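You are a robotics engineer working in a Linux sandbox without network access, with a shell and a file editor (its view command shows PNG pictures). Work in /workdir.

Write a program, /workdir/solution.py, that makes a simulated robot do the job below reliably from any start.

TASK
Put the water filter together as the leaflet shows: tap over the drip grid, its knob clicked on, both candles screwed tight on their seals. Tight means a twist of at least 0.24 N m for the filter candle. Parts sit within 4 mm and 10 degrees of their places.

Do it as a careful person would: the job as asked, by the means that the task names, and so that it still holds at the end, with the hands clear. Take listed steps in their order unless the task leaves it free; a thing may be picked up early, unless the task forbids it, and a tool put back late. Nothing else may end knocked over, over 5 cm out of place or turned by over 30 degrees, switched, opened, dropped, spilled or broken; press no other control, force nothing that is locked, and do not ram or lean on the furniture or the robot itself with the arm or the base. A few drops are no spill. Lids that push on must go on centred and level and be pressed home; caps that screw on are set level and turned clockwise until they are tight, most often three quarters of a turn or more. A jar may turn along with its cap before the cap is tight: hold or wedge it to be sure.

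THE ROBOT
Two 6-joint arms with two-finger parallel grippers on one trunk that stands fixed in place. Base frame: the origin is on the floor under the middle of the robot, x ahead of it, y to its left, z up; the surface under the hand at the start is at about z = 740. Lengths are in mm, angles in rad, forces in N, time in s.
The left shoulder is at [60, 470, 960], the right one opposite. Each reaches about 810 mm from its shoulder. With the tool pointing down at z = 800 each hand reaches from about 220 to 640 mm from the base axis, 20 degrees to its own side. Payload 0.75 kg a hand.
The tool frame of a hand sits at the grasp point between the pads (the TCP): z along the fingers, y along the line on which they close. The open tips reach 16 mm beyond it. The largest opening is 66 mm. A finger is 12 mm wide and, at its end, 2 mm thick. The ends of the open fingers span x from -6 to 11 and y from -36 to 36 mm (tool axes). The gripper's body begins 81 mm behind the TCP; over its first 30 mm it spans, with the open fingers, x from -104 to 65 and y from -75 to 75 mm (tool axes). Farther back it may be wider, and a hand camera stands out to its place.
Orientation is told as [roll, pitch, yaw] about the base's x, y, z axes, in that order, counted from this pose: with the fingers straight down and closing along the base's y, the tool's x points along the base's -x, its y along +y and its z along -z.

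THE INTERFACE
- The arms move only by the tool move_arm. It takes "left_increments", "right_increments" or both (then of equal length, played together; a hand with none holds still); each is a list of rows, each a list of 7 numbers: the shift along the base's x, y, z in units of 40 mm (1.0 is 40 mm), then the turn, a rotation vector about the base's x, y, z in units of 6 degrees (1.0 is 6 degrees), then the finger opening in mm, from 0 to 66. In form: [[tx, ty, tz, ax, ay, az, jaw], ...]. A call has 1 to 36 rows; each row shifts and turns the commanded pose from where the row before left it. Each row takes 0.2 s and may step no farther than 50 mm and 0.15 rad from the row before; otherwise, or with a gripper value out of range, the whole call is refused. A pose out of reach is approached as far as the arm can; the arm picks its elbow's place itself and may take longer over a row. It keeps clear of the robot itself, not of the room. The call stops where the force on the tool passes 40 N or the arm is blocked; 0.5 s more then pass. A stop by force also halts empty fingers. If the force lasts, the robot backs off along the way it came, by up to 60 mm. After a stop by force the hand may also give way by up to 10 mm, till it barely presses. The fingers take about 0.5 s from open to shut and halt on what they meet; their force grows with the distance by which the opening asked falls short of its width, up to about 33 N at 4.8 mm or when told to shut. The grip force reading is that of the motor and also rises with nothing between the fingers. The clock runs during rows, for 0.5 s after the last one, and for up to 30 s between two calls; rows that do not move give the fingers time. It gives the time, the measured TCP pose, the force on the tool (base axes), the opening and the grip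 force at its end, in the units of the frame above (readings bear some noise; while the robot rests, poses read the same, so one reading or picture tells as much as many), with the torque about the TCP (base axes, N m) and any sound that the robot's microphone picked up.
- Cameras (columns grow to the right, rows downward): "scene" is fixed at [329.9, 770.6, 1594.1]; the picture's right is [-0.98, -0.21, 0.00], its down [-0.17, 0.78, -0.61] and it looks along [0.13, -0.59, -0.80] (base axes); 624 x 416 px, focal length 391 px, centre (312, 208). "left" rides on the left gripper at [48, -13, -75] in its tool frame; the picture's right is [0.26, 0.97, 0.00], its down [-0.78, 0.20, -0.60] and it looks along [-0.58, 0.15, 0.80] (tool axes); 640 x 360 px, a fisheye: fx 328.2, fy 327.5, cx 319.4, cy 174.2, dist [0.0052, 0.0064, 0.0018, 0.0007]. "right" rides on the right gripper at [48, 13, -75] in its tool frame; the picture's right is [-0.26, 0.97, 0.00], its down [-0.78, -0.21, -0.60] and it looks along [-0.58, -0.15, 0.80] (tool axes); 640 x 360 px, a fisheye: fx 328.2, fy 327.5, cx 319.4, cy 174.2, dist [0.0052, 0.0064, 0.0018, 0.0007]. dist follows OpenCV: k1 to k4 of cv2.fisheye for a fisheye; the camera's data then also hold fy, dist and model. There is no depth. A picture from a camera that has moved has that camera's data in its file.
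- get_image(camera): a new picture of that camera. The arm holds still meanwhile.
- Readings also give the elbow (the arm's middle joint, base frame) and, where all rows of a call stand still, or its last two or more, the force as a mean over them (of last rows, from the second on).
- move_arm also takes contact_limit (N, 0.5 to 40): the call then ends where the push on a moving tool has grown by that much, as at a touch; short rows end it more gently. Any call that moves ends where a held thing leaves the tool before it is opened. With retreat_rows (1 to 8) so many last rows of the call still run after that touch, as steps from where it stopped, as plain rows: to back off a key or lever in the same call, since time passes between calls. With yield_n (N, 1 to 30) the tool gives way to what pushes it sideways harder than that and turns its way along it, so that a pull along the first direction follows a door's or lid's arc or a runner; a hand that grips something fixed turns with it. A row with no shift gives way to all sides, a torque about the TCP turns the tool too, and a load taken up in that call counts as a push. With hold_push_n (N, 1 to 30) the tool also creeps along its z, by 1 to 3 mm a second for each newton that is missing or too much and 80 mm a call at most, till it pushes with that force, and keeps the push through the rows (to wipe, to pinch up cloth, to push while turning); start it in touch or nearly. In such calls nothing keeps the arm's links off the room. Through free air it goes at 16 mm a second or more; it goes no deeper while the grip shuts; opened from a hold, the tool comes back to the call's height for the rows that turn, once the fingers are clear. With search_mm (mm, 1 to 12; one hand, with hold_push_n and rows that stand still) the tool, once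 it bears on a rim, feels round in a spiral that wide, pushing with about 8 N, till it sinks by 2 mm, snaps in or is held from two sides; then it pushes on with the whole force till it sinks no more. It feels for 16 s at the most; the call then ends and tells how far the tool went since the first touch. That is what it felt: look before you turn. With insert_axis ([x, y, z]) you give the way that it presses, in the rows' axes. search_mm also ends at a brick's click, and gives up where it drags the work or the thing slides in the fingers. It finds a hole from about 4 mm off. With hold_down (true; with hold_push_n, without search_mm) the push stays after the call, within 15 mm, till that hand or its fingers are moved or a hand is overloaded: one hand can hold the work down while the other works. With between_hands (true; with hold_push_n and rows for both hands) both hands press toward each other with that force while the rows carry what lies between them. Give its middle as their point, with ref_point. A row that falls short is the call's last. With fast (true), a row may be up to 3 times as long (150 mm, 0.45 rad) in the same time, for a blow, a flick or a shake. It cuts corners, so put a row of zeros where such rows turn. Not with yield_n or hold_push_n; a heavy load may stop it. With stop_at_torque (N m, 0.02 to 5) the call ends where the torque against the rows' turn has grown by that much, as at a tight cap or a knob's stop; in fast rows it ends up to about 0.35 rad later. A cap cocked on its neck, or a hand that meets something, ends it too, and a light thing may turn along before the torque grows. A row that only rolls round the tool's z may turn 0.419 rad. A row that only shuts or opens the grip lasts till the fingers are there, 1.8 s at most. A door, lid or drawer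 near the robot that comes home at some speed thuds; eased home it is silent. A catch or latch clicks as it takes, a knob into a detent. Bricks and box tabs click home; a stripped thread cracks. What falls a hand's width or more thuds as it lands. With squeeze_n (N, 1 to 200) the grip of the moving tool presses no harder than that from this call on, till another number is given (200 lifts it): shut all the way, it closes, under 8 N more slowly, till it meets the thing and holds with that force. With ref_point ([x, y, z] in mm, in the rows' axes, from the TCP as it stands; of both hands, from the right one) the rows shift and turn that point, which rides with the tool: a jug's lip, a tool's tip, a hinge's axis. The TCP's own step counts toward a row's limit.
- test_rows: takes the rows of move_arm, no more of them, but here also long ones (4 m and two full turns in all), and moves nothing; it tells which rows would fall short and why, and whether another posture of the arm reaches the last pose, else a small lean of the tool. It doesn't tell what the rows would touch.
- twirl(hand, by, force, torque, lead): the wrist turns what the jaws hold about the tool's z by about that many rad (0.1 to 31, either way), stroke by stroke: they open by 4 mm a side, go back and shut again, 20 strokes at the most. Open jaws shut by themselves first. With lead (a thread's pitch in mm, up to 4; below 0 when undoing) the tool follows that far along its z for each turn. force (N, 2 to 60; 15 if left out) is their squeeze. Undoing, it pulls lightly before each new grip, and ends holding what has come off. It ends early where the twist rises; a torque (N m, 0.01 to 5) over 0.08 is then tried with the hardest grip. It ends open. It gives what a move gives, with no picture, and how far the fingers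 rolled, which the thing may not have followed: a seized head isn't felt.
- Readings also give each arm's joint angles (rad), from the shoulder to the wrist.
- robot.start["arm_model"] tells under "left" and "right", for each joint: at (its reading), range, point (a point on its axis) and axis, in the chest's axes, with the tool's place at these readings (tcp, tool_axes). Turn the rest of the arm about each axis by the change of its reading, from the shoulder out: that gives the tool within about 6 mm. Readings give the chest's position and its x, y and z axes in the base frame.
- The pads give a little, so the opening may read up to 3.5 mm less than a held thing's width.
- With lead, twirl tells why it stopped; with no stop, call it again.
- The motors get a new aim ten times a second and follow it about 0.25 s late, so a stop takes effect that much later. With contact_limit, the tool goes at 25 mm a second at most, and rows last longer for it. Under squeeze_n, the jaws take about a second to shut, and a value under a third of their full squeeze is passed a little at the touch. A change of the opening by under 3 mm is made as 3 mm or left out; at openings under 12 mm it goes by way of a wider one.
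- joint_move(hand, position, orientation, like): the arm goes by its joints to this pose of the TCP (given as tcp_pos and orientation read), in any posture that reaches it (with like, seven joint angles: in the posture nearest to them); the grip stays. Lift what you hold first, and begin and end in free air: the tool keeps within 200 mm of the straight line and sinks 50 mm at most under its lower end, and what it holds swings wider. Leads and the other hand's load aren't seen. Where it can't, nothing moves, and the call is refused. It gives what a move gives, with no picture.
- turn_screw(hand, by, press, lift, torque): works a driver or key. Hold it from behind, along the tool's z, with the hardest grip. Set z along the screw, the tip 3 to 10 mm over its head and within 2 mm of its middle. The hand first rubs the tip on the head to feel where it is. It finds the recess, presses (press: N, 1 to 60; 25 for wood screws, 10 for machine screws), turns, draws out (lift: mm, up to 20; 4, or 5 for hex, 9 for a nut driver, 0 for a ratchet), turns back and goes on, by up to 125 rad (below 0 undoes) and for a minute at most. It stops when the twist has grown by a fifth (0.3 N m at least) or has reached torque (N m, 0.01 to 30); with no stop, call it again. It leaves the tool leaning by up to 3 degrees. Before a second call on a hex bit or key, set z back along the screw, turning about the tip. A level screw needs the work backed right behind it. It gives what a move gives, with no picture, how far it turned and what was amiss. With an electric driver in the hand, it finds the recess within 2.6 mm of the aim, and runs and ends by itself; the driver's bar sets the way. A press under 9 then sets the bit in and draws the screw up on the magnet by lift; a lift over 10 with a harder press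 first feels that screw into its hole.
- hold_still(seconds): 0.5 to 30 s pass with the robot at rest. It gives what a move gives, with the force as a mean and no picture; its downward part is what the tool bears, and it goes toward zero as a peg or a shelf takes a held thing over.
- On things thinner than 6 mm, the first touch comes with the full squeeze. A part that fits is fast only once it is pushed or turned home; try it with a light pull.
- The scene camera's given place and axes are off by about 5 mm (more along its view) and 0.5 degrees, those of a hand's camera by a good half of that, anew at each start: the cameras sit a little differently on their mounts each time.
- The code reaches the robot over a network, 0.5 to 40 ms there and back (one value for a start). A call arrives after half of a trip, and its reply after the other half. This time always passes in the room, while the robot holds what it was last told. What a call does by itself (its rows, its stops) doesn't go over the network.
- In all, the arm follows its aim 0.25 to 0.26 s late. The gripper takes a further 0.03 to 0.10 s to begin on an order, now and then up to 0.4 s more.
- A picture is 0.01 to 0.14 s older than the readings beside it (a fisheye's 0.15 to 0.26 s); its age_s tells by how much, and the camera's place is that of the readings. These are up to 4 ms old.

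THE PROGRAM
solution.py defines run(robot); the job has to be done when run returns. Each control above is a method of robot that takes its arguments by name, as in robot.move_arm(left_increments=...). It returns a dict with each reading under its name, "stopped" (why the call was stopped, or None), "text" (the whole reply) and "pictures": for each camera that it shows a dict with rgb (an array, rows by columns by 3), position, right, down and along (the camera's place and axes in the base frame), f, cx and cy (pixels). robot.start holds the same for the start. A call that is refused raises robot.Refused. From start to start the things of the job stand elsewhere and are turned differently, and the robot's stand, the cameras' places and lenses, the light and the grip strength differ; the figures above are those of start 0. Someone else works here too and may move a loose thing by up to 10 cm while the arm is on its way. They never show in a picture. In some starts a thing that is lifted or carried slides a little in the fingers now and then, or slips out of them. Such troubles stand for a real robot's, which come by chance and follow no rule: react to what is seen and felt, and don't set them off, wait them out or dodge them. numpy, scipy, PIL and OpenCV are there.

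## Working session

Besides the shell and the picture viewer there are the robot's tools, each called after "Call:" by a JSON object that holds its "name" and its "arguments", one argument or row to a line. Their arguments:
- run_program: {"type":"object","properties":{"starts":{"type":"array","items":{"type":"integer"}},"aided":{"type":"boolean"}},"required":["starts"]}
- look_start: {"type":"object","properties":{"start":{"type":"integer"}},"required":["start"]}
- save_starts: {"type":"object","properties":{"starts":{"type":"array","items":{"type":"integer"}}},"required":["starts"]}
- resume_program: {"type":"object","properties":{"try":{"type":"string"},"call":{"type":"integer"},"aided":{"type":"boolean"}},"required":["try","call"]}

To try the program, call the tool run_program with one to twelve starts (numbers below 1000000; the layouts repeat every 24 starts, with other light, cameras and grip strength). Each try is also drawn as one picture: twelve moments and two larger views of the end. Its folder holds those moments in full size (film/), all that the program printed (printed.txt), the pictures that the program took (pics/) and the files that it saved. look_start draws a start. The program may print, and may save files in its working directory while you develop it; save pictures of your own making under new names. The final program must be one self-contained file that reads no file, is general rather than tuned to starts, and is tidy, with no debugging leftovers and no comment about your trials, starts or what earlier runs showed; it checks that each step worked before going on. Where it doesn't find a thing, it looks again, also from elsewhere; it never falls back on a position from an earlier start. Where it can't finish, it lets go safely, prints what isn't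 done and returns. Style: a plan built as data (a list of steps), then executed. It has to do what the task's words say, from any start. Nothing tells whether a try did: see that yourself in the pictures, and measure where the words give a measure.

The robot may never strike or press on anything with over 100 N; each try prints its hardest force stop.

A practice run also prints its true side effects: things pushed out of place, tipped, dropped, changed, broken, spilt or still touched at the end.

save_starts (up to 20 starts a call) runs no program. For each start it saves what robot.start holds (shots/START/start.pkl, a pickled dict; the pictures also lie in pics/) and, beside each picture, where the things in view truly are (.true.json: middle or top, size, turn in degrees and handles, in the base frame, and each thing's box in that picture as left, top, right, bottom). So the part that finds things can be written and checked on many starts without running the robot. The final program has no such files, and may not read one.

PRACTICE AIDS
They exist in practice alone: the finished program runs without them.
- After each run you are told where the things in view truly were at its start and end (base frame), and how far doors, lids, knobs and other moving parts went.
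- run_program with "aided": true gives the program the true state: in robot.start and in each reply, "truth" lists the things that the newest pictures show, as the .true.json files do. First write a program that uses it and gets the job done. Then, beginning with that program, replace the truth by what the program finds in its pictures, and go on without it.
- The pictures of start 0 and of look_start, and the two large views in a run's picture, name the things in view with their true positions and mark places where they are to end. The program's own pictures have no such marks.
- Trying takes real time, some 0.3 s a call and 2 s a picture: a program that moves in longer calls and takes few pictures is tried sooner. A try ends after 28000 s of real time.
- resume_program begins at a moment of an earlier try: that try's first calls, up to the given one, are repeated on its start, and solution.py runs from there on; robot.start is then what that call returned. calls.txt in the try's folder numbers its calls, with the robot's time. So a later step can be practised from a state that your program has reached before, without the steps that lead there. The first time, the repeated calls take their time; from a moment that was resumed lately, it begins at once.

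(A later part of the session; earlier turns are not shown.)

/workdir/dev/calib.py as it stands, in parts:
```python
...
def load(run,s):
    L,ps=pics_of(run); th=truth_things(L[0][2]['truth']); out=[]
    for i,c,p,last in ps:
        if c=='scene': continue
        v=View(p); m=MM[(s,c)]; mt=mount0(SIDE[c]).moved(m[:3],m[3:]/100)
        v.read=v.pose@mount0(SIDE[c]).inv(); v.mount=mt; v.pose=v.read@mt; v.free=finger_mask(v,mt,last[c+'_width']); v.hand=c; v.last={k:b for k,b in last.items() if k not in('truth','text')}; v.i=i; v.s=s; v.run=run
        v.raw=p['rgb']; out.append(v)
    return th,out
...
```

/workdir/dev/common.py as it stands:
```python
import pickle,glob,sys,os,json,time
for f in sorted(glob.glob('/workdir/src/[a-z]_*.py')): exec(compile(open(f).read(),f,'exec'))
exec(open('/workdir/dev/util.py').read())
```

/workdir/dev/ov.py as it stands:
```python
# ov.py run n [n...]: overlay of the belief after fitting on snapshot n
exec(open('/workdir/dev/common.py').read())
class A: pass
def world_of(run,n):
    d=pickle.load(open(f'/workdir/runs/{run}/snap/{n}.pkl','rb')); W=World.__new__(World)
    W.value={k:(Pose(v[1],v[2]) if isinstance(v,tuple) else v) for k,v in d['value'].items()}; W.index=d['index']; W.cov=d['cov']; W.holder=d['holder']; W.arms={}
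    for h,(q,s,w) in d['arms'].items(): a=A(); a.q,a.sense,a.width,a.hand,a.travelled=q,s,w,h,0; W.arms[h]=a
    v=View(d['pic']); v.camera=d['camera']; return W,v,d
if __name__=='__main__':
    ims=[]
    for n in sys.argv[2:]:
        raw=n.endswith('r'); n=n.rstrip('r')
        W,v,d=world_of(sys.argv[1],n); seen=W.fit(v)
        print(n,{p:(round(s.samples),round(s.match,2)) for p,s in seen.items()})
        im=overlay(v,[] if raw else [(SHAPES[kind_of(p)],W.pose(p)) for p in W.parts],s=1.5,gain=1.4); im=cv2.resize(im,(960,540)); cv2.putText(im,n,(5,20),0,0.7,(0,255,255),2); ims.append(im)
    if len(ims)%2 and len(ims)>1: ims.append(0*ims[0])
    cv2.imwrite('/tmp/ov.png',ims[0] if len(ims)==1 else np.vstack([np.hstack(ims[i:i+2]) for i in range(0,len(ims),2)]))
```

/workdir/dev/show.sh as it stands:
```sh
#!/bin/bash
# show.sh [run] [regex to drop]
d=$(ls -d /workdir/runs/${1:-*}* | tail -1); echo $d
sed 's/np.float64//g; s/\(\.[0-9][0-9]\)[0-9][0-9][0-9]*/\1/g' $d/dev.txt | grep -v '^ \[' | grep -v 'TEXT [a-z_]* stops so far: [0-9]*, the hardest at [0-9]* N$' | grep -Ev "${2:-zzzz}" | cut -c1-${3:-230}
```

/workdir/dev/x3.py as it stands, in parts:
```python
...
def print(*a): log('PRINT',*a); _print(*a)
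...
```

```bash
cd /workdir && dev/show.sh 025_start120 zzz 260 | sed -n '/STEP 12/,/STEP 15/p' | grep -vE 'roll 0.08.* 0\.(0[0-9]|1 |1[0-2])\]' | cut -c1-240; python3 - <<'E'
import pickle
for n in range(97,121):
    try: d=pickle.load(open(f'/workdir/runs/025_start120/snap/{n}.pkl','rb'))
    except: break
    print(n,d['camera'],[(t['name'][-9:],t['centre'],t['yaw'],t['tilt']) for t in d['truth'] if t['name'] in('filter stand','middle dish','candle tank','filter candle')])
E
```

```text
1432 #361 STEP 12 screw the first candle tight clock 
1435 #362   look96 s [-0.1  0.  -0. ] [ 0. -0. -0.] candle tank:77/0.46 m0.3 e-4.3,1.5,0.7; dish:64/0.60 m0.2 e-4.6,1.8,0.1; stand:25/0.45 m0.2 e-4.1,1.0,0.6 y0.3; candle 1:24/0.44 m0.5 e-5.0,1.1,0.8; tap tank:12/0.33 m0.4 e-4.9,0.7,0.4 y-0
1441 #363   mv r 19 [ 379  -80 1063] err [ 0.7 -0.1 -1.8] [ 0  5 -3 -2  3 -1] F [-8 -9 -7] w 60.9  
1445 #364   look97 right [0.5 0.5 0.3] [ 4. -1.  1.] candle tank:182/0.59 m0.2 e-4.5,1.4,0.7; candle 1:137/0.69 m0.1 e-5.1,1.2,0.8; dish:70/0.39 m0.4 e-4.9,1.7,0.0; seal 2:20/0.76 m0.2 e-5.4,1.2,0.4
1447 #365   mv r 2 [ 379  -81 1057] err [ 1.4 -0.2 -4.1] [-1  5  5 -5 -5 -4] F [11 14  8] w 60.9  
1448 #366   mv r 2 [ 379  -81 1057] err [ 1.5  0.2 -1.7] [ 0  4 -2 -6 -2 -4] F [10 12  8] w 60.9  
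1450 #367   mv r 5 [ 378  -81 1033] err [-0.2  0.3 -1.7] [ 0  0  6  2 -5 -3] F [-5 -5 -6] w 60.9  
1457 #369   mv r 1 [ 378  -82 1033] err [ 0.5 -0.4 -2.3] [-1  6 -3 -1  4 -1] F [10 12 21] w 48.9 push 
1469 #370   roll 5.60 q6 2.740 lag 18 T [0.2  0.49 0.04] [ 377.8  -82.2 1027.5] 48.9 
1474 #372   roll -5.60 q6 -2.850 lag -7 T [-0.3   0.25  0.02] [ 377.8  -82.5 1029.8] 55.9 
1478 #373   look98 right [-0.5  0.2  0.7] [ 2. -0.  0.] candle 1:152/0.60 m1.5 e-5.5,1.6,1.2; candle tank:136/0.43 m1.1 e-1.7,1.7,0.7; lid:51/0.11 m0.0 e-5.0,0.4,-0.2; dish:40/0.47 m1.7 e-2.4,1.8,0.0; candle 2:16/0.02 m0.0 e-5.8,-0.6,0.2; s
1480 #374   mv r 2 [ 378  -81 1030] err [ 0.4 -0.4 -0. ] [-2  1 -2  1  2 -4] F [-7 -9 -7] w 55.9  
1488 #376   mv r 1 [ 378  -81 1030] err [-0.  -0.2 -0.3] [ 0 -1  3  0 -2  1] F [-5 -8  7] w 49.1 push 
1497 #377   roll 5.60 q6 2.739 lag 21 T [-0.37  0.47  0.02] [ 378.   -82.3 1027.2] 49.1 
1502 #379   roll -5.60 q6 -2.847 lag -9 T [ 0.13 -0.15 -0.01] [ 377.4  -82.7 1025.7] 56.1 
1505 #380   look99 right [-0.2  0.3  0.2] [ 1. -1.  0.] candle 1:155/0.61 m1.3 e-5.0,1.4,0.5; candle tank:126/0.49 m1.4 e-0.0,0.5,0.7; lid:54/0.09 m0.0 e-5.0,0.4,-0.2; dish:41/0.56 m1.6 e-1.5,0.6,0.0; seal 2:19/0.65 m2.3 e4.4,1.1,0.4; candl
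1507 #381   mv r 1 [ 377  -82 1028] err [1.  0.2 0.5] [-1 -2  1 -2 -5  3] F [8 9 5] w 56.1  
1515 #383   mv r 1 [ 378  -82 1028] err [ 0.1 -0.1 -0.2] [ 0  0  1  0 -1  0] F [ 4  3 14] w 48.9 push 
1522 #384   roll 2.75 q6 -0.108 lag 18 T [ 0.29 -0.46  0.03] [ 377.6  -82.  1026.7] 48.9 
1526 #385   roll 1.65 q6 1.539 lag 20 T [ 0.04 -0.04  0.04] [ 377.7  -82.9 1025.8] 48.9 
1530 #386   roll 0.99 q6 2.529 lag 18 T [-0.28  0.53  0.07] [ 377.1  -83.3 1025.4] 48.9 
1534 #387   roll 0.22 q6 2.746 lag 18 T [-0.17  0.48  0.05] [ 377.   -83.2 1025.3] 48.9 
1540 #389   roll -5.60 q6 -2.843 lag -7 T [0.05 0.06 0.01] [ 375.9  -83.8 1025.9] 56.1 
1543 #390   look100 right [-0.1  0.1  0.5] [ 2. -1.  0.] candle 1:154/0.64 m1.2 e-4.3,0.3,0.8; candle tank:126/0.50 m1.1 e-0.1,0.4,0.7; lid:49/0.11 m0.0 e-5.1,0.4,-0.2; dish:43/0.56 m0.9 e-0.5,0.6,0.0; seal 2:23/0.70 m1.1 e5.6,0.1,0.3; cand
1544 #391   mv r 1 [ 376  -83 1025] err [-0.2  0.5 -2. ] [ 0  5 -2  1  3  0] F [11 12  6] w 56.1  
1555 #393   mv r 1 [ 376  -83 1022] err [ 0.2 -0.1 -0.3] [0 0 0 0 0 0] F [ 4  3 14] w 48.5 push 
1558 #394   roll 0.51 q6 -2.350 lag 18 T [0.01 0.3  0.04] [ 375.9  -82.6 1022.1] 48.5 
1561 #395   roll 0.30 q6 -2.044 lag 15 T [ 0.26 -0.05  0.08] [ 375.8  -82.3 1022. ] 48.5 
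1565 #396   roll 0.18 q6 -1.861 lag 15 T [ 0.42 -0.14  0.07] [ 375.8  -82.1 1021.9] 48.5 
1568 #397   roll 0.11 q6 -1.751 lag 14 T [ 0.8  -0.67  0.08] [ 375.8  -82.  1021.6] 48.5 
1617 #414   roll 0.08 q6 -0.398 lag 21 T [ 0.62 -0.28  0.15] [ 376.6  -82.2 1020.8] 48.5 
1619 #415   roll 0.08 q6 -0.329 lag 33 T [ 0.62 -0.21  0.35] [ 376.6  -82.3 1020.8] 48.5 
1623 #416   roll 0.04 q6 -0.300 lag 43 T [ 0.47 -0.24  0.54] [ 376.9  -82.5 1020.7] 48.5 
1628 #418   mv r 7 [ 376  -82 1071] err [-1.4 -0.1  0.1] [ 1 -2  3  3  3 -1] F [-2 -2 -4] w 55.4  
1630 #419   look101 right [ 0.5 -0.4  0.5] [ 1. -2. -1.] candle tank:153/0.67 m5.3 e-4.3,1.1,0.7; candle 1:118/0.77 m0.9 e-4.9,1.9,1.2; dish:61/0.77 m4.5 e-4.0,1.7,-0.0
1630 #419 === STATE 419 before step 13
1630 #419 STEP 13 set a candle on the second stud clock 
1633 #420   look102 s [0. 0. 0.] [0. 0. 0.] candle tank:74/0.49 m0.2 e-4.5,1.1,0.7; dish:58/0.60 m0.4 e-4.4,1.5,-0.0; candle 1:25/0.42 m0.2 e-5.1,1.9,1.1; stand:25/0.51 m0.5 e-3.8,-0.5,0.6 y1.3; tap tank:13/0.36 m0.8 e-5.0,-0.5,0.4 y0.8; ca
1633 #420 INSERT candle 2
1633 #420 PICK candle 2 Grasp(hand='right', bearing=4.97, side=1, lean=0)
1639 #421   mv r 27 [ 558 -449  851] err [-1.6  1.5  0.5] [ 0 -4  6  8  1 -9] F [-6  0 -2] w 65.5  
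1642 #422   look103 right [-0.2 -0.1 -0.9] [-1.  2.  0.] candle 2:118/0.73 m1.2 e-5.4,0.5,0.2
1644 #423   mv r 4 [ 559 -449  832] err [ 0.5  0.  -0.8] [ 0  4 -5  0  4  4] F [-5 -1 -2] w 65.5  
1645 #424   mv r 5 [ 559 -449  806] err [0.9 0.5 0.1] [ 0  3 -7  1  4  3] F [ 2  0 -2] w 65.5  
1650 #426   mv r 4 [ 560 -448  829] err [-0.1  0.8 -0.3] [ 1  1 -1  1  1 -4] F [-5 -1 -4] w 49.1  
1653 #427   look104 right [ 0. -0.  0.] [0. 0. 0.] candle 2*:147/0.75 m1.6 e-6.1,-0.8,1.8
1665 #429   mv r 39 [ 370 -163 1062] err [ 0.6  0.3 -0.8] [ 0  0  3 -1 -5 -1] F [5 4 2] w 49.1  
1668 #430   look105 right [ 0.2 -0.4  0.3] [ 0. -0. -2.] candle tank:181/0.69 m0.3 e-4.8,1.0,0.6; candle 2*:137/0.76 m0.2 e-6.0,1.0,1.9 t0.1/1; dish:51/0.53 m0.3 e-4.6,1.4,-0.1; candle 1:20/0.78 m0.4 e-5.1,1.8,0.7
1670 #431   mv r 3 [ 369 -163 1047] err [ 0.5 -0.3  0.3] [-1  1 -2  0  2 -1] F [6 6 2] w 49.1  
1673 #432   look106 right [-0.  -0.1  0.1] [ 0. -0. -0.] candle tank:179/0.63 m0.1 e-4.9,0.9,0.6; candle 2*:138/0.75 m0.1 e-5.0,0.9,1.8 t0.1/1; dish:61/0.57 m0.3 e-4.8,1.1,-0.1; candle 1:23/0.82 m0.3 e-5.0,1.7,0.5
1675 #433   mv r 1 [ 369 -163 1045] err [-0.2 -0.5 -0.7] [-1 -3  7  1 -5 -1] F [6 6 2] w 49.1  
1675 #433 offered [ 0.5 24.3]
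1675 #433 LOWER candle 2 [[ 0.71 -0.71  0.  ]
1679 #434   mv r 4 [ 369 -164 1029] err [-0.2 -0.3  0.7] [-1 -2  1  1 -1  1] F [-6 -6  5] w 49.1 push 
1679 #434 lowered [0.2 9.9]
1679 #434 LEAVE candle 2
1683 #436   mv r 6 [ 369 -164 1075] err [-1.1  0.5 -1.1] [2 2 1 2 3 1] F [-3 -3 -5] w 58.2  
1683 #436 STUDY candle 2 right
1687 #437   look107 right [-0.1 -0.2  0.3] [ 0.  0. -0.] candle tank:197/0.74 m0.7 e-5.3,1.6,0.6; candle 2:119/0.80 m1.4 e-5.7,0.8,1.6; dish:85/0.62 m0.5 e-5.1,1.5,-0.1; candle 1:74/0.79 m0.6 e-4.9,1.2,0.4
1687 #437 FAULT candle 2 0.19 [0.5 9.9] tilt 0.001 yaw -129.0
1687 #437    TRUE candle tank [374.0, -129.0, 983.0] -97.0 0 [935.0, 1031.0]
1687 #437    TRUE filter candle [369.0, -170.0, 1001.0] 130.0 0 [965.0, 1037.0]
1687 #437    TRUE filter candle [379.0, -87.0, 992.0] 55.0 0 [956.0, 1028.0]
1687 #437 === STATE 437 before step 14
1687 #437 STEP 14 screw the second candle tight clock 
1689 #438   look108 s [-0.  0. -0.] [ 0. -0. -0.] candle tank:83/0.48 m0.3 e-4.9,1.5,0.6; dish:57/0.56 m0.3 e-4.8,1.4,-0.1; stand:25/0.53 m0.4 e-3.6,-0.7,0.6 y1.1; candle 1:22/0.46 m0.3 e-4.6,1.1,0.4; candle 2:15/0.33 m0.4 e-5.4,0.7,0.9; ta
1694 #439   mv r 17 [ 366 -166 1063] err [-0.1  0.2  0.3] [ 3 -1  0 -5 -1  5] F [ 1  0 -1] w 61.1  
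1698 #440   look109 right [ 0.6  0.  -0.2] [-0. -1. -1.] candle tank:179/0.58 m0.3 e-4.9,1.1,0.6; candle 2:130/0.63 m0.6 e-4.8,0.4,0.9; candle 1:71/0.63 m0.4 e-4.8,0.8,0.4; dish:40/0.70 m0.3 e-4.9,1.0,-0.1
1699 #441   mv r 2 [ 366 -167 1057] err [-0.2  0.9  0.2] [ 2  4 -7  0  6 -3] F [3 4 1] w 61.1  
1701 #442   mv r 5 [ 366 -167 1033] err [ 0.4 -0.4 -0.7] [ 1  0  3 -4 -3  2] F [6 5 2] w 61.1  
1707 #444   mv r 1 [ 366 -168 1033] err [ 0.1 -0.2 -0.2] [-1  1  0  0  1  0] F [-3 -2  6] w 48.7 push 
1717 #445   roll 5.60 q6 2.744 lag 19 T [0.37 0.17 0.06] [ 366.6 -168.7 1029.6] 48.7 
1723 #447   roll -5.60 q6 -2.849 lag -4 T [ 0.28 -0.33  0.03] [ 366.2 -169.2 1029.6] 55.6 
1726 #448   look110 right [ 0.8 -0.2  0.3] [ 2. -2. -2.] candle 2:152/0.54 m2.0 e-4.8,0.5,1.3; candle tank:124/0.41 m4.0 e-8.6,0.5,0.6; candle 1:124/0.20 m7.1 e-12.8,0.6,0.4; lid:68/0.16 m0.0 e-5.0,0.5,-0.2; dish:30/0.55 m3.5 e-9.1,0.9,-0.1
1727 #449   mv r 1 [ 366 -169 1030] err [ 1.2  1.2 -1.4] [ 0  6 -3 -1 -3 -4] F [9 9 2] w 55.6  
1729 #450   mv r 1 [ 366 -169 1031] err [-1.3 -1.  -2.4] [ 1  0  9 -1 -1 -3] F [10 10  5] w 55.6  
1741 #452   mv r 1 [ 364 -170 1029] err [ 0.1 -0.1 -0.3] [ 0  0  1  0 -1  1] F [0 1 9] w 48.5 push 
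1757 #453   roll 5.60 q6 2.742 lag 18 T [0.25 0.36 0.04] [ 364.1 -172.6 1025.1] 48.5 
1763 #455   roll -5.60 q6 -2.847 lag -4 T [ 0.22 -0.34 -0.02] [ 364.  -173.1 1025.1] 55.4 
1766 #456   look111 right [0.2 0.1 0.3] [ 1. -2.  0.] candle 2:154/0.54 m3.6 e-6.0,0.8,0.6; candle tank:118/0.17 m2.7 e-14.7,2.7,0.7; candle 1:106/0.12 m2.0 e-22.7,4.7,0.4; lid:59/0.09 m0.0 e-5.0,0.5,-0.2; dish:29/0.20 m2.0 e-13.7,4.5,-0.1
1767 #457   mv r 2 [ 363 -171 1028] err [ 0.4 -0.9  0.4] [-2 -1  0 -1  1  3] F [ 1  1 -2] w 55.4  
1772 #459   mv r 1 [ 363 -172 1028] err [ 0.1 -0.1 -0.2] [ 0  0  1  0 -1  0] F [-4 -4  7] w 48.9 push 
1776 #460   roll 2.75 q6 -0.108 lag 21 T [0.19 0.34 0.08] [ 363.9 -171.3 1026.5] 48.9 
1780 #461   roll 1.65 q6 1.542 lag 20 T [ 0.67 -0.63  0.05] [ 364.6 -173.2 1025.2] 48.9 
1783 #462   roll 0.99 q6 2.530 lag 21 T [ 0.38 -0.15  0.07] [ 363.3 -173.5 1024.8] 48.9 
1784 #463   roll 0.21 q6 2.744 lag 20 T [-0.11  0.65  0.08] [ 362.9 -173.3 1024.6] 48.9 
1789 #465   roll -5.60 q6 -2.844 lag -6 T [ 0.31 -0.26  0.  ] [ 362.5 -172.9 1025.4] 55.9 
1792 #466   look112 right [-0.3  0.5 -0.5] [-0.  1.  1.] candle 2:153/0.56 m1.5 e-5.0,0.7,0.9; candle tank:120/0.28 m1.2 e-14.5,2.5,0.7; candle 1:114/0.06 m1.8 e-22.4,4.5,0.4; lid:60/0.12 m0.0 e-5.0,0.5,-0.2; dish:34/0.51 m3.9 e-11.1,2.0,-0
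1793 #467   mv r 1 [ 362 -172 1026] err [ 0.5  1.5 -0.5] [ 3  6 -6 -2  1 -3] F [10  9  5] w 55.9  
1794 #468   mv r 1 [ 362 -172 1026] err [-0.9 -0.2 -0.6] [ 2  0  2 -3  1  1] F [ 3  4 -1] w 55.9  
1800 #470   mv r 1 [ 361 -172 1025] err [ 0.1 -0.2 -0.3] [-1  0  2  1 -2  1] F [ 9  8 19] w 48.5 push 
1803 #471   roll 0.51 q6 -2.352 lag 22 T [-0.17 -0.3   0.07] [ 360.8 -172.1 1024.6] 48.5 
1805 #472   roll 0.31 q6 -2.042 lag 17 T [ 0.58 -0.23  0.08] [ 360.6 -171.8 1024.5] 48.5 
1807 #473   roll 0.18 q6 -1.861 lag 19 T [ 0.68 -0.48  0.06] [ 360.6 -171.7 1024.3] 48.5 
1810 #474   roll 0.11 q6 -1.746 lag 13 T [ 0.63 -0.45  0.07] [ 360.8 -171.6 1024.3] 48.5 
1857 #493   roll 0.08 q6 -0.247 lag 35 T [0.14 0.12 0.24] [ 363.  -173.1 1023.5] 48.5 
1859 #494   roll 0.04 q6 -0.209 lag 37 T [0.02 0.43 0.34] [ 363.2 -173.4 1023.4] 48.5 
1861 #495   roll 0.04 q6 -0.169 lag 37 T [ 0.33 -0.02  0.36] [ 363.4 -173.6 1023.2] 48.5 
1864 #496   roll 0.04 q6 -0.134 lag 42 T [ 0.44 -0.15  0.43] [ 363.1 -173.6 1023.2] 48.5 
1868 #498   mv r 7 [ 363 -174 1074] err [-1.1 -1.5  1.1] [-3 -6  5  5  1 -4] F [1 1 0] w 55.4  
1871 #499   look113 right [-0.3 -0.2  0.4] [-1. -1.  1.] candle tank:198/0.27 m6.0 e-11.8,4.7,0.6; dish:135/0.57 m7.4 e-6.8,1.2,-0.1; candle 2:114/0.82 m4.1 e-6.3,1.4,1.3; candle 1:62/0.10 m12.5 e-17.7,7.0,0.4
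1871 #499 === STATE 499 before step 15
1871 #499 STEP 15 put the lid on clock 
97 ('right', 'mount') [('ter stand', [344.0, -123.0, 776.0], -97.0, 0), ('ddle dish', [378.0, -126.0, 928.0], -64.0, 0), ('ndle tank', [378.0, -126.0, 983.0], -95.0, 0), ('er candle', [557.0, -450.0, 776.0], 85.0, 0), ('er candle', [382.0, -84.0, 1001.0], 82.0, 0)]
98 ('right', 'mount') [('ter stand', [344.0, -123.0, 776.0], -97.0, 0), ('ddle dish', [377.0, -127.0, 928.0], -64.0, 0), ('ndle tank', [376.0, -127.0, 983.0], -97.0, 0), ('er candle', [557.0, -450.0, 776.0], 85.0, 0), ('er candle', [381.0, -85.0, 998.0], 122.0, 0)]
99 ('right', 'mount') [('ter stand', [344.0, -123.0, 776.0], -97.0, 0), ('ddle dish', [377.0, -127.0, 928.0], -64.0, 0), ('ndle tank', [375.0, -127.0, 983.0], -97.0, 0), ('er candle', [557.0, -450.0, 776.0], 85.0, 0), ('er candle', [380.0, -86.0, 996.0], 161.0, 0)]
100 ('right', 'mount') [('ter stand', [344.0, -123.0, 776.0], -97.0, 0), ('ddle dish', [376.0, -128.0, 928.0], -64.0, 0), ('ndle tank', [375.0, -128.0, 983.0], -97.0, 0), ('er candle', [557.0, -450.0, 776.0], 85.0, 0), ('er candle', [379.0, -86.0, 993.0], -159.0, 0)]
101 ('right', 'mount') [('ter stand', [343.0, -123.0, 776.0], -97.0, 0), ('ddle dish', [375.0, -129.0, 928.0], -64.0, 0), ('ndle tank', [374.0, -129.0, 983.0], -97.0, 0), ('er candle', [557.0, -450.0, 776.0], 85.0, 0), ('er candle', [379.0, -88.0, 992.0], 55.0, 0)]
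102 scene [('ter stand', [343.0, -123.0, 776.0], -97.0, 0), ('ddle dish', [375.0, -129.0, 928.0], -64.0, 0), ('ndle tank', [374.0, -129.0, 983.0], -97.0, 0), ('er candle', [557.0, -450.0, 776.0], 85.0, 0), ('er candle', [379.0, -88.0, 992.0], 55.0, 0)]
103 ('right', 'mount') [('ter stand', [343.0, -123.0, 776.0], -97.0, 0), ('ddle dish', [375.0, -129.0, 928.0], -64.0, 0), ('ndle tank', [374.0, -129.0, 983.0], -97.0, 0), ('er candle', [557.0, -450.0, 776.0], 85.0, 0), ('er candle', [379.0, -88.0, 992.0], 55.0, 0)]
104 ('right', 'mount') [('ter stand', [343.0, -123.0, 776.0], -97.0, 0), ('ddle dish', [375.0, -129.0, 928.0], -64.0, 0), ('ndle tank', [374.0, -129.0, 983.0], -97.0, 0), ('er candle', [557.0, -448.0, 798.0], 85.0, 0), ('er candle', [379.0, -88.0, 992.0], 55.0, 0)]
105 ('right', 'mount') [('ter stand', [343.0, -123.0, 776.0], -97.0, 0), ('ddle dish', [375.0, -129.0, 928.0], -64.0, 0), ('ndle tank', [374.0, -129.0, 983.0], -97.0, 0), ('er candle', [371.0, -170.0, 1032.0], 130.0, 1), ('er candle', [379.0, -88.0, 992.0], 55.0, 0)]
106 ('right', 'mount') [('ter stand', [343.0, -123.0, 776.0], -97.0, 0), ('ddle dish', [375.0, -129.0, 928.0], -64.0, 0), ('ndle tank', [374.0, -129.0, 983.0], -97.0, 0), ('er candle', [369.0, -170.0, 1018.0], 130.0, 1), ('er candle', [379.0, -88.0, 992.0], 55.0, 0)]
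107 ('right', 'mount') [('ter stand', [343.0, -123.0, 776.0], -97.0, 0), ('ddle dish', [375.0, -129.0, 928.0], -64.0, 0), ('ndle tank', [374.0, -129.0, 983.0], -97.0, 0), ('er candle', [369.0, -170.0, 1001.0], 130.0, 0), ('er candle', [379.0, -87.0, 992.0], 55.0, 0)]
108 scene [('ter stand', [343.0, -123.0, 776.0], -97.0, 0), ('ddle dish', [375.0, -129.0, 928.0], -64.0, 0), ('ndle tank', [374.0, -129.0, 983.0], -97.0, 0), ('er candle', [369.0, -170.0, 1001.0], 130.0, 0), ('er candle', [379.0, -87.0, 992.0], 55.0, 0)]
109 ('right', 'mount') [('ter stand', [343.0, -123.0, 776.0], -97.0, 0), ('ddle dish', [375.0, -129.0, 928.0], -64.0, 0), ('ndle tank', [374.0, -129.0, 983.0], -97.0, 0), ('er candle', [369.0, -170.0, 1001.0], 130.0, 0), ('er candle', [379.0, -87.0, 992.0], 55.0, 0)]
110 ('right', 'mount') [('ter stand', [344.0, -124.0, 776.0], -97.0, 0), ('ddle dish', [376.0, -130.0, 928.0], -65.0, 0), ('ndle tank', [374.0, -130.0, 983.0], -97.0, 0), ('er candle', [369.0, -172.0, 998.0], 170.0, 0), ('er candle', [380.0, -88.0, 992.0], 54.0, 0)]
111 ('right', 'mount') [('ter stand', [348.0, -127.0, 776.0], -103.0, 0), ('ddle dish', [379.0, -135.0, 928.0], -72.0, 0), ('ndle tank', [378.0, -134.0, 983.0], -106.0, 0), ('er candle', [367.0, -174.0, 996.0], -138.0, 0), ('er candle', [389.0, -94.0, 992.0], 46.0, 0)]
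112 ('right', 'mount') [('ter stand', [348.0, -127.0, 776.0], -103.0, 0), ('ddle dish', [378.0, -136.0, 928.0], -73.0, 0), ('ndle tank', [378.0, -135.0, 983.0], -107.0, 0), ('er candle', [365.0, -175.0, 993.0], -98.0, 0), ('er candle', [390.0, -95.0, 992.0], 45.0, 0)]
113 ('right', 'mount') [('ter stand', [350.0, -129.0, 776.0], -106.0, 0), ('ddle dish', [380.0, -139.0, 928.0], -77.0, 0), ('ndle tank', [380.0, -141.0, 983.0], -113.0, 0), ('er candle', [364.0, -179.0, 992.0], 106.0, 0), ('er candle', [397.0, -102.0, 992.0], 39.0, 0)]
114 scene [('ter stand', [350.0, -129.0, 776.0], -106.0, 0), ('ddle dish', [380.0, -139.0, 928.0], -77.0, 0), ('ndle tank', [380.0, -141.0, 983.0], -113.0, 0), ('er candle', [364.0, -179.0, 992.0], 106.0, 0), ('er candle', [397.0, -102.0, 992.0], 39.0, 0)]
115 ('right', 'mount') [('ter stand', [350.0, -129.0, 776.0], -106.0, 0), ('ddle dish', [380.0, -139.0, 928.0], -77.0, 0), ('ndle tank', [380.0, -141.0, 983.0], -113.0, 0), ('er candle', [364.0, -179.0, 992.0], 106.0, 0), ('er candle', [397.0, -102.0, 992.0], 39.0, 0)]
116 ('right', 'mount') [('ter stand', [350.0, -129.0, 776.0], -106.0, 0), ('ddle dish', [380.0, -139.0, 928.0], -77.0, 0), ('ndle tank', [380.0, -141.0, 983.0], -113.0, 0), ('er candle', [364.0, -179.0, 992.0], 106.0, 0), ('er candle', [397.0, -102.0, 992.0], 39.0, 0)]
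117 ('right', 'mount') [('ter stand', [350.0, -129.0, 776.0], -106.0, 0), ('ddle dish', [380.0, -139.0, 928.0], -77.0, 0), ('ndle tank', [380.0, -141.0, 983.0], -113.0, 0), ('er candle', [364.0, -179.0, 992.0], 106.0, 0), ('er candle', [397.0, -102.0, 992.0], 39.0, 0)]
118 ('right', 'mount') [('ter stand', [350.0, -129.0, 776.0], -106.0, 0), ('ddle dish', [380.0, -139.0, 928.0], -77.0, 0), ('ndle tank', [380.0, -141.0, 983.0], -113.0, 0), ('er candle', [364.0, -179.0, 992.0], 106.0, 0), ('er candle', [397.0, -102.0, 992.0], 39.0, 0)]
119 ('right', 'mount') [('ter stand', [350.0, -129.0, 776.0], -105.0, 0), ('ddle dish', [379.0, -139.0, 928.0], -76.0, 0), ('ndle tank', [378.0, -139.0, 983.0], -113.0, 0), ('er candle', [362.0, -178.0, 992.0], 107.0, 0), ('er candle', [394.0, -100.0, 992.0], 39.0, 0)]
120 scene [('ter stand', [350.0, -129.0, 776.0], -105.0, 0), ('ddle dish', [379.0, -139.0, 928.0], -76.0, 0), ('ndle tank', [378.0, -139.0, 983.0], -113.0, 0), ('er candle', [362.0, -178.0, 992.0], 107.0, 0), ('er candle', [394.0, -100.0, 992.0], 39.0, 0)]
```

```bash
cd /workdir && ls runs/025_start119/pics | head -5; OMP_NUM_THREADS=1 python3 dev/ov.py 025_start119 1r 8r 2r 5r; for r in runs/024* runs/025*; do echo -n "${r:5} "; grep -m1 SEARCH $r/dev.txt | cut -d']' -f2- | sed 's/\[[^]]*\] [-0-9.]*//g'; done
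```

```text
000_left.json
000_left.png
000_right.json
000_right.png
000_scene.json
1 {}
8 {}
2 {}
5 {}
024_start10  stand 0.55 ; dish 0.42 ; lid 0.61 
024_start11  stand 0.55 ; lid 0.54 
024_start12  stand 0.56 ; dish 0.49 ; lid 0.60 
024_start13  stand 0.57 ; dish 0.52 ; lid 0.60 
024_start14  dish 0.57 
024_start15  stand 0.58 ; lid 0.63 
024_start16  stand 0.59 ; lid 0.58 
024_start18  stand 0.55 ; dish 0.55 ; lid 0.59 
025_start113  stand 0.57 ; dish 0.59 ; lid 0.57 
025_start116  stand 0.56 ; dish 0.53 ; lid 0.62 
025_start117  stand 0.54 ; dish 0.45 ; lid 0.60 
025_start118  stand 0.59 ; lid 0.55 
025_start119  
025_start120  lid 0.54 
025_start121  stand 0.56 ; dish 0.49 ; lid 0.62 
025_start122  stand 0.58 ; dish 0.52 ; lid 0.58 
025_start123  stand 0.54 ; lid 0.49 
025_start124  stand 0.55 ; dish 0.45 ; lid 0.64 
025_start127  stand 0.53 ; lid 0.64 
025_start128  stand 0.55 ; dish 0.46 ; lid 0.59 
```

View /tmp/ov.png

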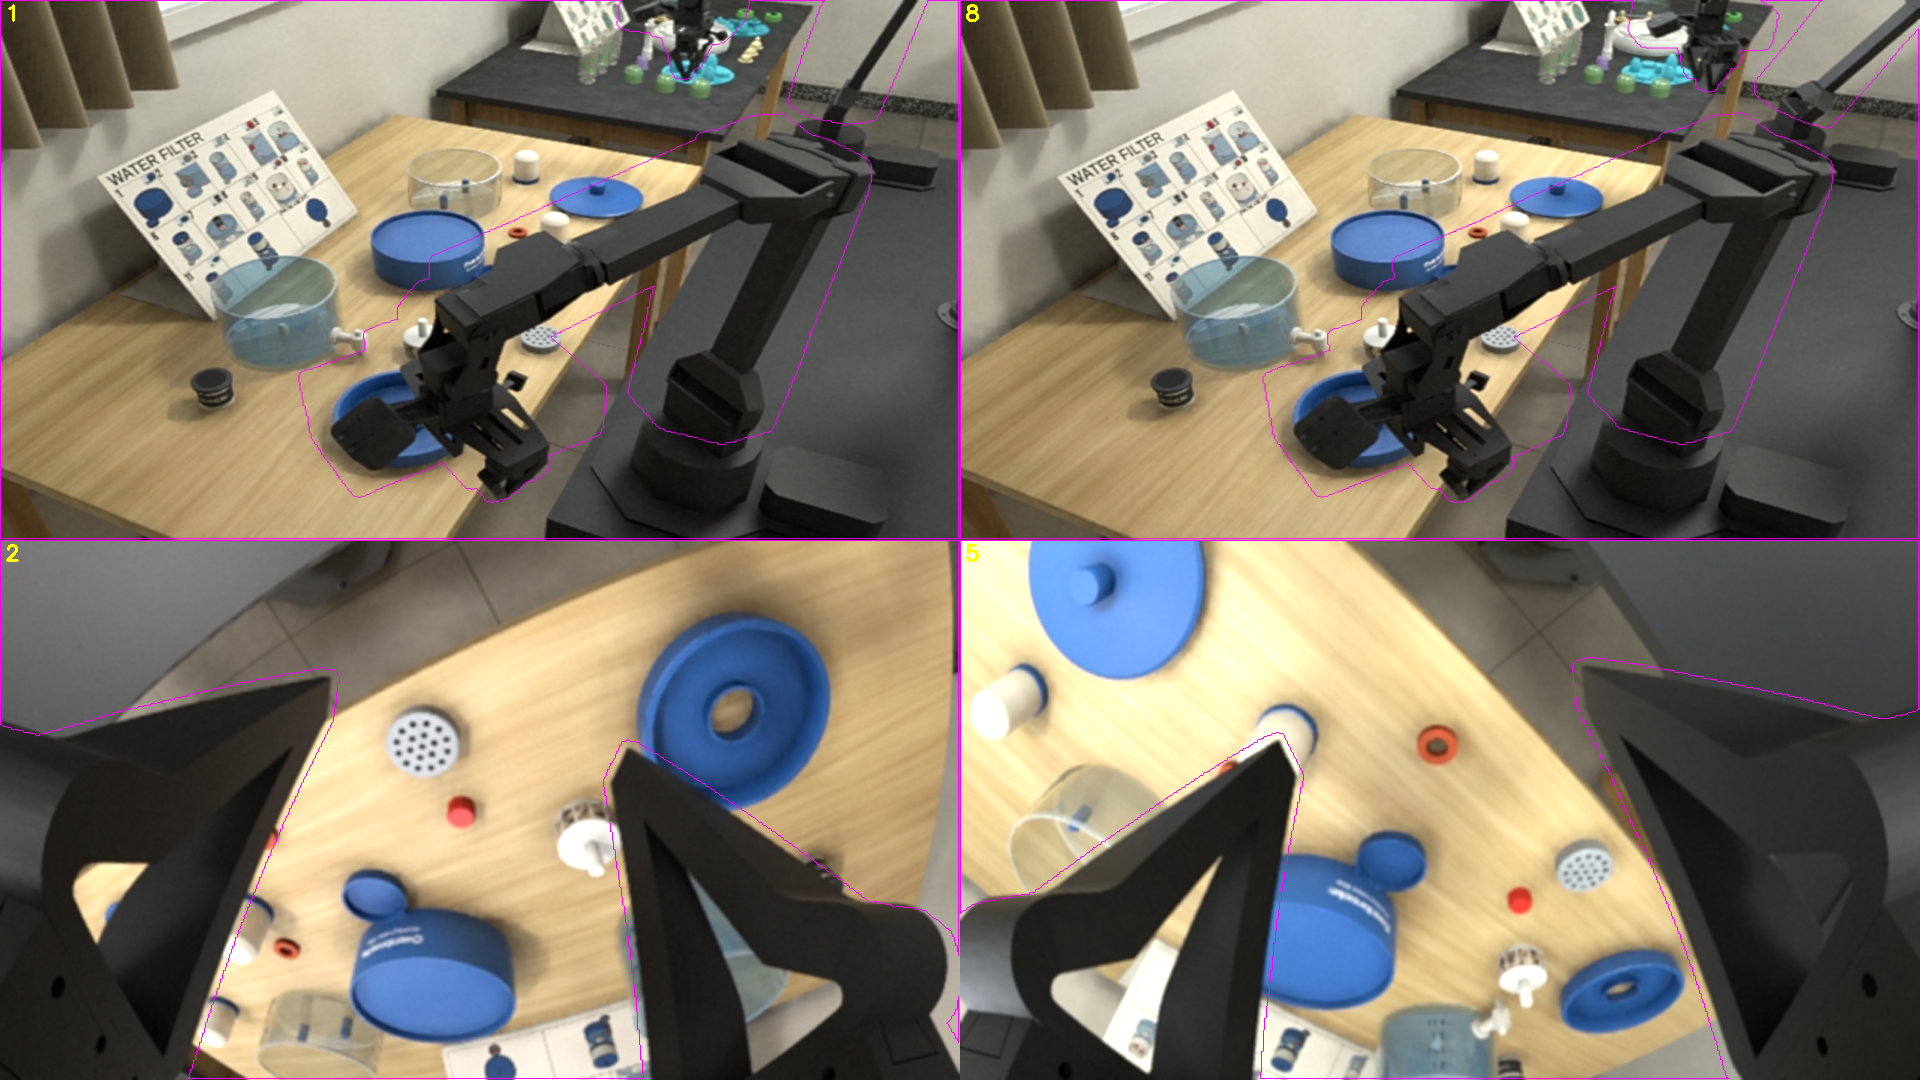

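```bash
cd /workdir && wc -l src/* dev/*.py && cat dev/mk.sh dev/r.py && cat src/a_geom.py src/b_shapes.py
```

```text
    87 src/a_geom.py
    80 src/b_shapes.py
   269 src/c_vision.py
   165 src/d_arm.py
   293 src/e_world.py
   167 src/f_find.py
   235 src/g_plan.py
   179 src/g_room.py
   224 src/h_moves.py
   185 src/i_skills.py
   266 src/j_job.py
    33 dev/arm.py
    63 dev/ba.py
    25 dev/base.py
    41 dev/calib.py
     8 dev/cl.py
    22 dev/col.py
     3 dev/common.py
    26 dev/ctl.py
    31 dev/ctl2.py
    37 dev/ctl3.py
    17 dev/e1.py
    29 dev/e2.py
    20 dev/e3.py
    26 dev/e4.py
    17 dev/e5.py
    11 dev/errm.py
    33 dev/errm2.py
    11 dev/errm3.py
    19 dev/errm4.py
    39 dev/errm5.py
    53 dev/fake.py
    47 dev/fing.py
    11 dev/fitall.py
    83 dev/harness.py
    32 dev/kin.py
     9 dev/look.py
    11 dev/mem.py
    17 dev/ov.py
     2 dev/r.py
    11 dev/rect.py
    16 dev/st.py
    23 dev/t.py
    25 dev/t2.py
    12 dev/t3.py
    19 dev/t4.py
    13 dev/t5.py
     7 dev/t6.py
     9 dev/t7.py
    10 dev/t8.py
    11 dev/tab.py
    18 dev/top.py
    26 dev/util.py
    44 dev/x1.py
    40 dev/x2.py
    31 dev/x3.py
    15 dev/y2.py
    12 dev/y3.py
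    22 dev/y4.py
    13 dev/yaw.py
    19 dev/yw.py
    10 dev/zoom.py
  3332 total
#!/bin/bash
cd /workdir; cat src/[a-z]_*.py > solution.py; [ -n "$1" ] && cat dev/harness.py "$@" >> solution.py; python3 -m py_compile solution.py && wc -l solution.py
def run(robot):
    go(Job(Rec(robot)))
"""Assembles the gravity water filter in the order of its leaflet, with two arms and three cameras."""
from collections import namedtuple
from itertools import product

import cv2
import numpy as np
from scipy.linalg import block_diag
from scipy.optimize import linear_sum_assignment
from scipy.spatial import cKDTree
from scipy.spatial.transform import Rotation

UP = np.array([0.0, 0.0, 1.0])
TABLE = 740.0


# ---------------------------------------------------------------- poses

def turn(w):
    return Rotation.from_rotvec(w).as_matrix()


def turn_of(R):
    return Rotation.from_matrix(R).as_rotvec()


def about_y(a):
    c, s = np.cos(a), np.sin(a)
    return np.array([[c, 0, s], [0, 1, 0], [-s, 0, c]])


def about_z(a):
    c, s = np.cos(a), np.sin(a)
    return np.array([[c, -s, 0], [s, c, 0], [0, 0, 1]])


def wrap(a):
    return (a + np.pi) % (2 * np.pi) - np.pi


def unit(v):
    return v / (np.linalg.norm(v, axis=-1, keepdims=True) + 1e-12)


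def bearing(v):
    return float(np.arctan2(v[1], v[0]))


def level(a):
    return np.array([np.cos(a), np.sin(a), 0.0])


class Pose:
    """A rigid frame: origin p (mm) and axes R (columns)."""

    def __init__(self, p=(0, 0, 0), R=None):
        self.p = np.array(p, float)
        self.R = np.eye(3) if R is None else np.array(R, float)

    def __matmul__(self, other):
        return Pose(self.p + self.R @ other.p, self.R @ other.R)

    def inv(self):
        return Pose(-self.R.T @ self.p, self.R.T)

    def out(self, points):
        return np.asarray(points, float) @ self.R.T + self.p

    def into(self, points):
        return (np.asarray(points, float) - self.p) @ self.R

    def moved(self, shift, w=(0, 0, 0)):
        return Pose(self.p + shift, turn(w) @ self.R)

    def up(self, height):
        return Pose(self.p + height * UP, self.R)

    def to(self, other):
        """Shift and rotation vector that lead from this pose to the other."""
        return np.r_[other.p - self.p, turn_of(other.R @ self.R.T)]

    @property
    def yaw(self):
        return bearing(self.R[:, 0])

    @property
    def tilt(self):
        return float(np.arccos(np.clip(self.R[2, 2], -1, 1)))


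# ---------------------------------------------------------------- the parts' shapes

BLUE, WHITE, GREY, BLACK = (45, 80, 140), (195, 190, 180), (140, 143, 148), (36, 36, 36)
RED, ORANGE, WOOD = (160, 38, 32), (175, 62, 35), (175, 145, 98)
ICE, GLASS, HAZE = (135, 155, 168), (195, 195, 188), (118, 124, 132)

# A solid of revolution. Its profile lists (radius, height, shows as a crease) from the top outward and down.
# A hazy one shows no edges but hides what is behind it; a clear one does neither.
Solid = namedtuple("Solid", "colour profile at look", defaults=((0.0, 0.0), "opaque"))

TAP, STUD = 128.3, 42.0
STUD_PROFILE = [(0, 41.4, 0), (4.6, 41.4, 0), (7.3, 36, 0), (7.3, 11, 1), (0, 11, 0)]

# A part's frame has its origin in the middle of its foot, and x towards its tray, tap or stud.
SHAPES = {
    "stand": [
        Solid(BLUE, [(0, 59, 0), (91, 59, 1), (91, 70, 1), (94, 70, 1), (94, 1, 1), (0, 1, 0)]),
        Solid(BLUE, [(0, 4.2, 0), (31.3, 4.2, 1), (31.3, 14.2, 1), (34.6, 14.2, 1), (34.6, 1, 1), (0, 1, 0)], (TAP, 0))],
    "grid": [Solid(GREY, [(0, 17, 0), (29.8, 17, 1), (29.8, 1, 1), (0, 1, 0)])],
    "tap tank": [
        Solid(ICE, [(85, 113, 1), (85, 117, 1), (88.4, 117, 1), (88.4, 113, 1), (85, 113, 0)]),
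        Solid(WHITE, [(0, 57.5, 0), (3.6, 57.5, 0), (5, 55, 0), (5, 47.2, 0), (12, 47.2, 1), (12, 23.5, 1),
                      (6, 23.5, 0), (6, 6, 1), (0, 6, 0)], (TAP, 0)),
        Solid(WHITE, [(0, 33.2, 0), (3, 33.2, 0), (4.4, 30.6, 0), (4.4, 18, 0), (0, 18, 0)]),
        Solid(ICE, [(0, 4, 0), (85, 4, 0), (85, 113, 0), (88, 113, 0), (88, 0, 0), (0, 0, 0)], look="clear")],
    "knob": [Solid(RED, [(0, 16, 0), (13, 16, 1), (13, 1, 1), (0, 1, 0)])],
    "cage": [Solid(WHITE, [(0, 66.8, 0), (6.9, 66.8, 1), (6.9, 32.6, 0), (29, 32.6, 1), (29, 1, 1), (0, 1, 0)])],
    "dish": [Solid(BLUE, [(24.3, 0.5, 1), (24.3, 15.8, 1), (28, 15.8, 1), (28, 12.3, 0), (82.6, 12.3, 1), (82.6, 31.2, 1),
                          (89.6, 31.2, 1), (89.6, 7.6, 1), (82.2, 7.6, 0), (82.2, 0.5, 0), (24.3, 0.5, 0)])],
    "cartridge": [Solid(BLACK, [(0, 49, 0), (26.8, 49, 1), (26.8, 43.8, 1), (22.7, 43.8, 0), (22.7, 1, 0), (0, 1, 0)])],
    "candle tank": [
        Solid(GLASS, [(85, 91.3, 1), (85, 95, 1), (88.6, 95, 1), (88.6, 91.3, 1), (85, 91.3, 0)]),
        Solid(BLUE, STUD_PROFILE, (STUD, 0)),
        Solid(BLUE, STUD_PROFILE, (-STUD, 0)),
        Solid(GLASS, [(85, 0, 0), (85, 91, 0), (88, 91, 0), (88, 0, 0), (85, 0, 0)], look="clear"),
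        Solid(HAZE, [(0, 10.5, 0), (83, 10.5, 0), (83, 0, 0), (0, 0, 0)], look="hazy")],
    "seal": [Solid(ORANGE, [(8.7, 0.5, 1), (8.7, 9, 1), (16.9, 9, 1), (16.9, 0.5, 1), (8.7, 0.5, 0)])],
    "candle": [
        Solid(WHITE, [(0, 71.1, 0), (14, 71.1, 0), (18, 68.9, 0), (21.2, 65.4, 0), (24.6, 60.2, 0), (24.6, 9.7, 0),
                      (0, 9.7, 0)]),
        Solid(BLUE, [(24.6, 9.7, 1), (27, 9.7, 0), (27, 1, 1), (0, 1, 0)])],
    "lid": [Solid(BLUE, [(0, 44.8, 0), (14, 44.8, 1), (14, 19.3, 1), (88, 13.2, 0), (89.9, 11.6, 0), (89.9, 9.8, 1),
                         (83.9, 9.8, 0), (83.9, 1, 0), (0, 1, 0)])],
}
RADIUS = {kind: max(c[0] for s in shape for c in s.profile) for kind, shape in SHAPES.items()}
EXTENT = {kind: max(abs(s.at[0]) + c[0] for s in shape for c in s.profile) for kind, shape in SHAPES.items()}
HEIGHT = {kind: max(c[1] for s in shape for c in s.profile) for kind, shape in SHAPES.items()}


def kind_of(part):
    return part.rstrip(" 12")


def hull_points(kind):
    """Points that stake out a part's surface."""
    points = []
    for solid in SHAPES[kind]:
        rz = np.array(solid.profile, float)[:, :2]
        for a, b in zip(rz, rz[1:]):
            for r, z in np.linspace(a, b, int(np.linalg.norm(b - a) / 30) + 1, endpoint=False):
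                t = np.linspace(0, 2 * np.pi, int(r / 3) + 1, endpoint=False)
                points.append(np.column_stack([solid.at[0] + r * np.cos(t), solid.at[1] + r * np.sin(t), z + 0 * t]))
    points = np.vstack(points)
    return points[np.unique(np.round(points / 9), axis=0, return_index=True)[1]]


def distance_to(kind, points):
    """Signed distance from points in a part's frame to its surface."""
    best = np.full(len(points), np.inf)
    for solid in SHAPES[kind]:
        a = np.array(solid.profile, float)[:, :2]
        run = np.roll(a, -1, 0) - a
        d = np.column_stack([np.hypot(*(points[:, :2] - solid.at).T) + 1e-6, points[:, 2]])[:, None] - a
        t = np.clip((d * run).sum(2) / ((run * run).sum(1) + 1e-9), 0, 1)
        crossed = ((d[..., 1] < 0) != (d[..., 1] < run[:, 1])) & (d[..., 0] < d[..., 1] * run[:, 0] / (run[:, 1] + 1e-9))
        gap = np.linalg.norm(d - t[..., None] * run, axis=2).min(1)
        best = np.minimum(best, np.where(crossed.sum(1) % 2, -gap, gap))
    return best
```

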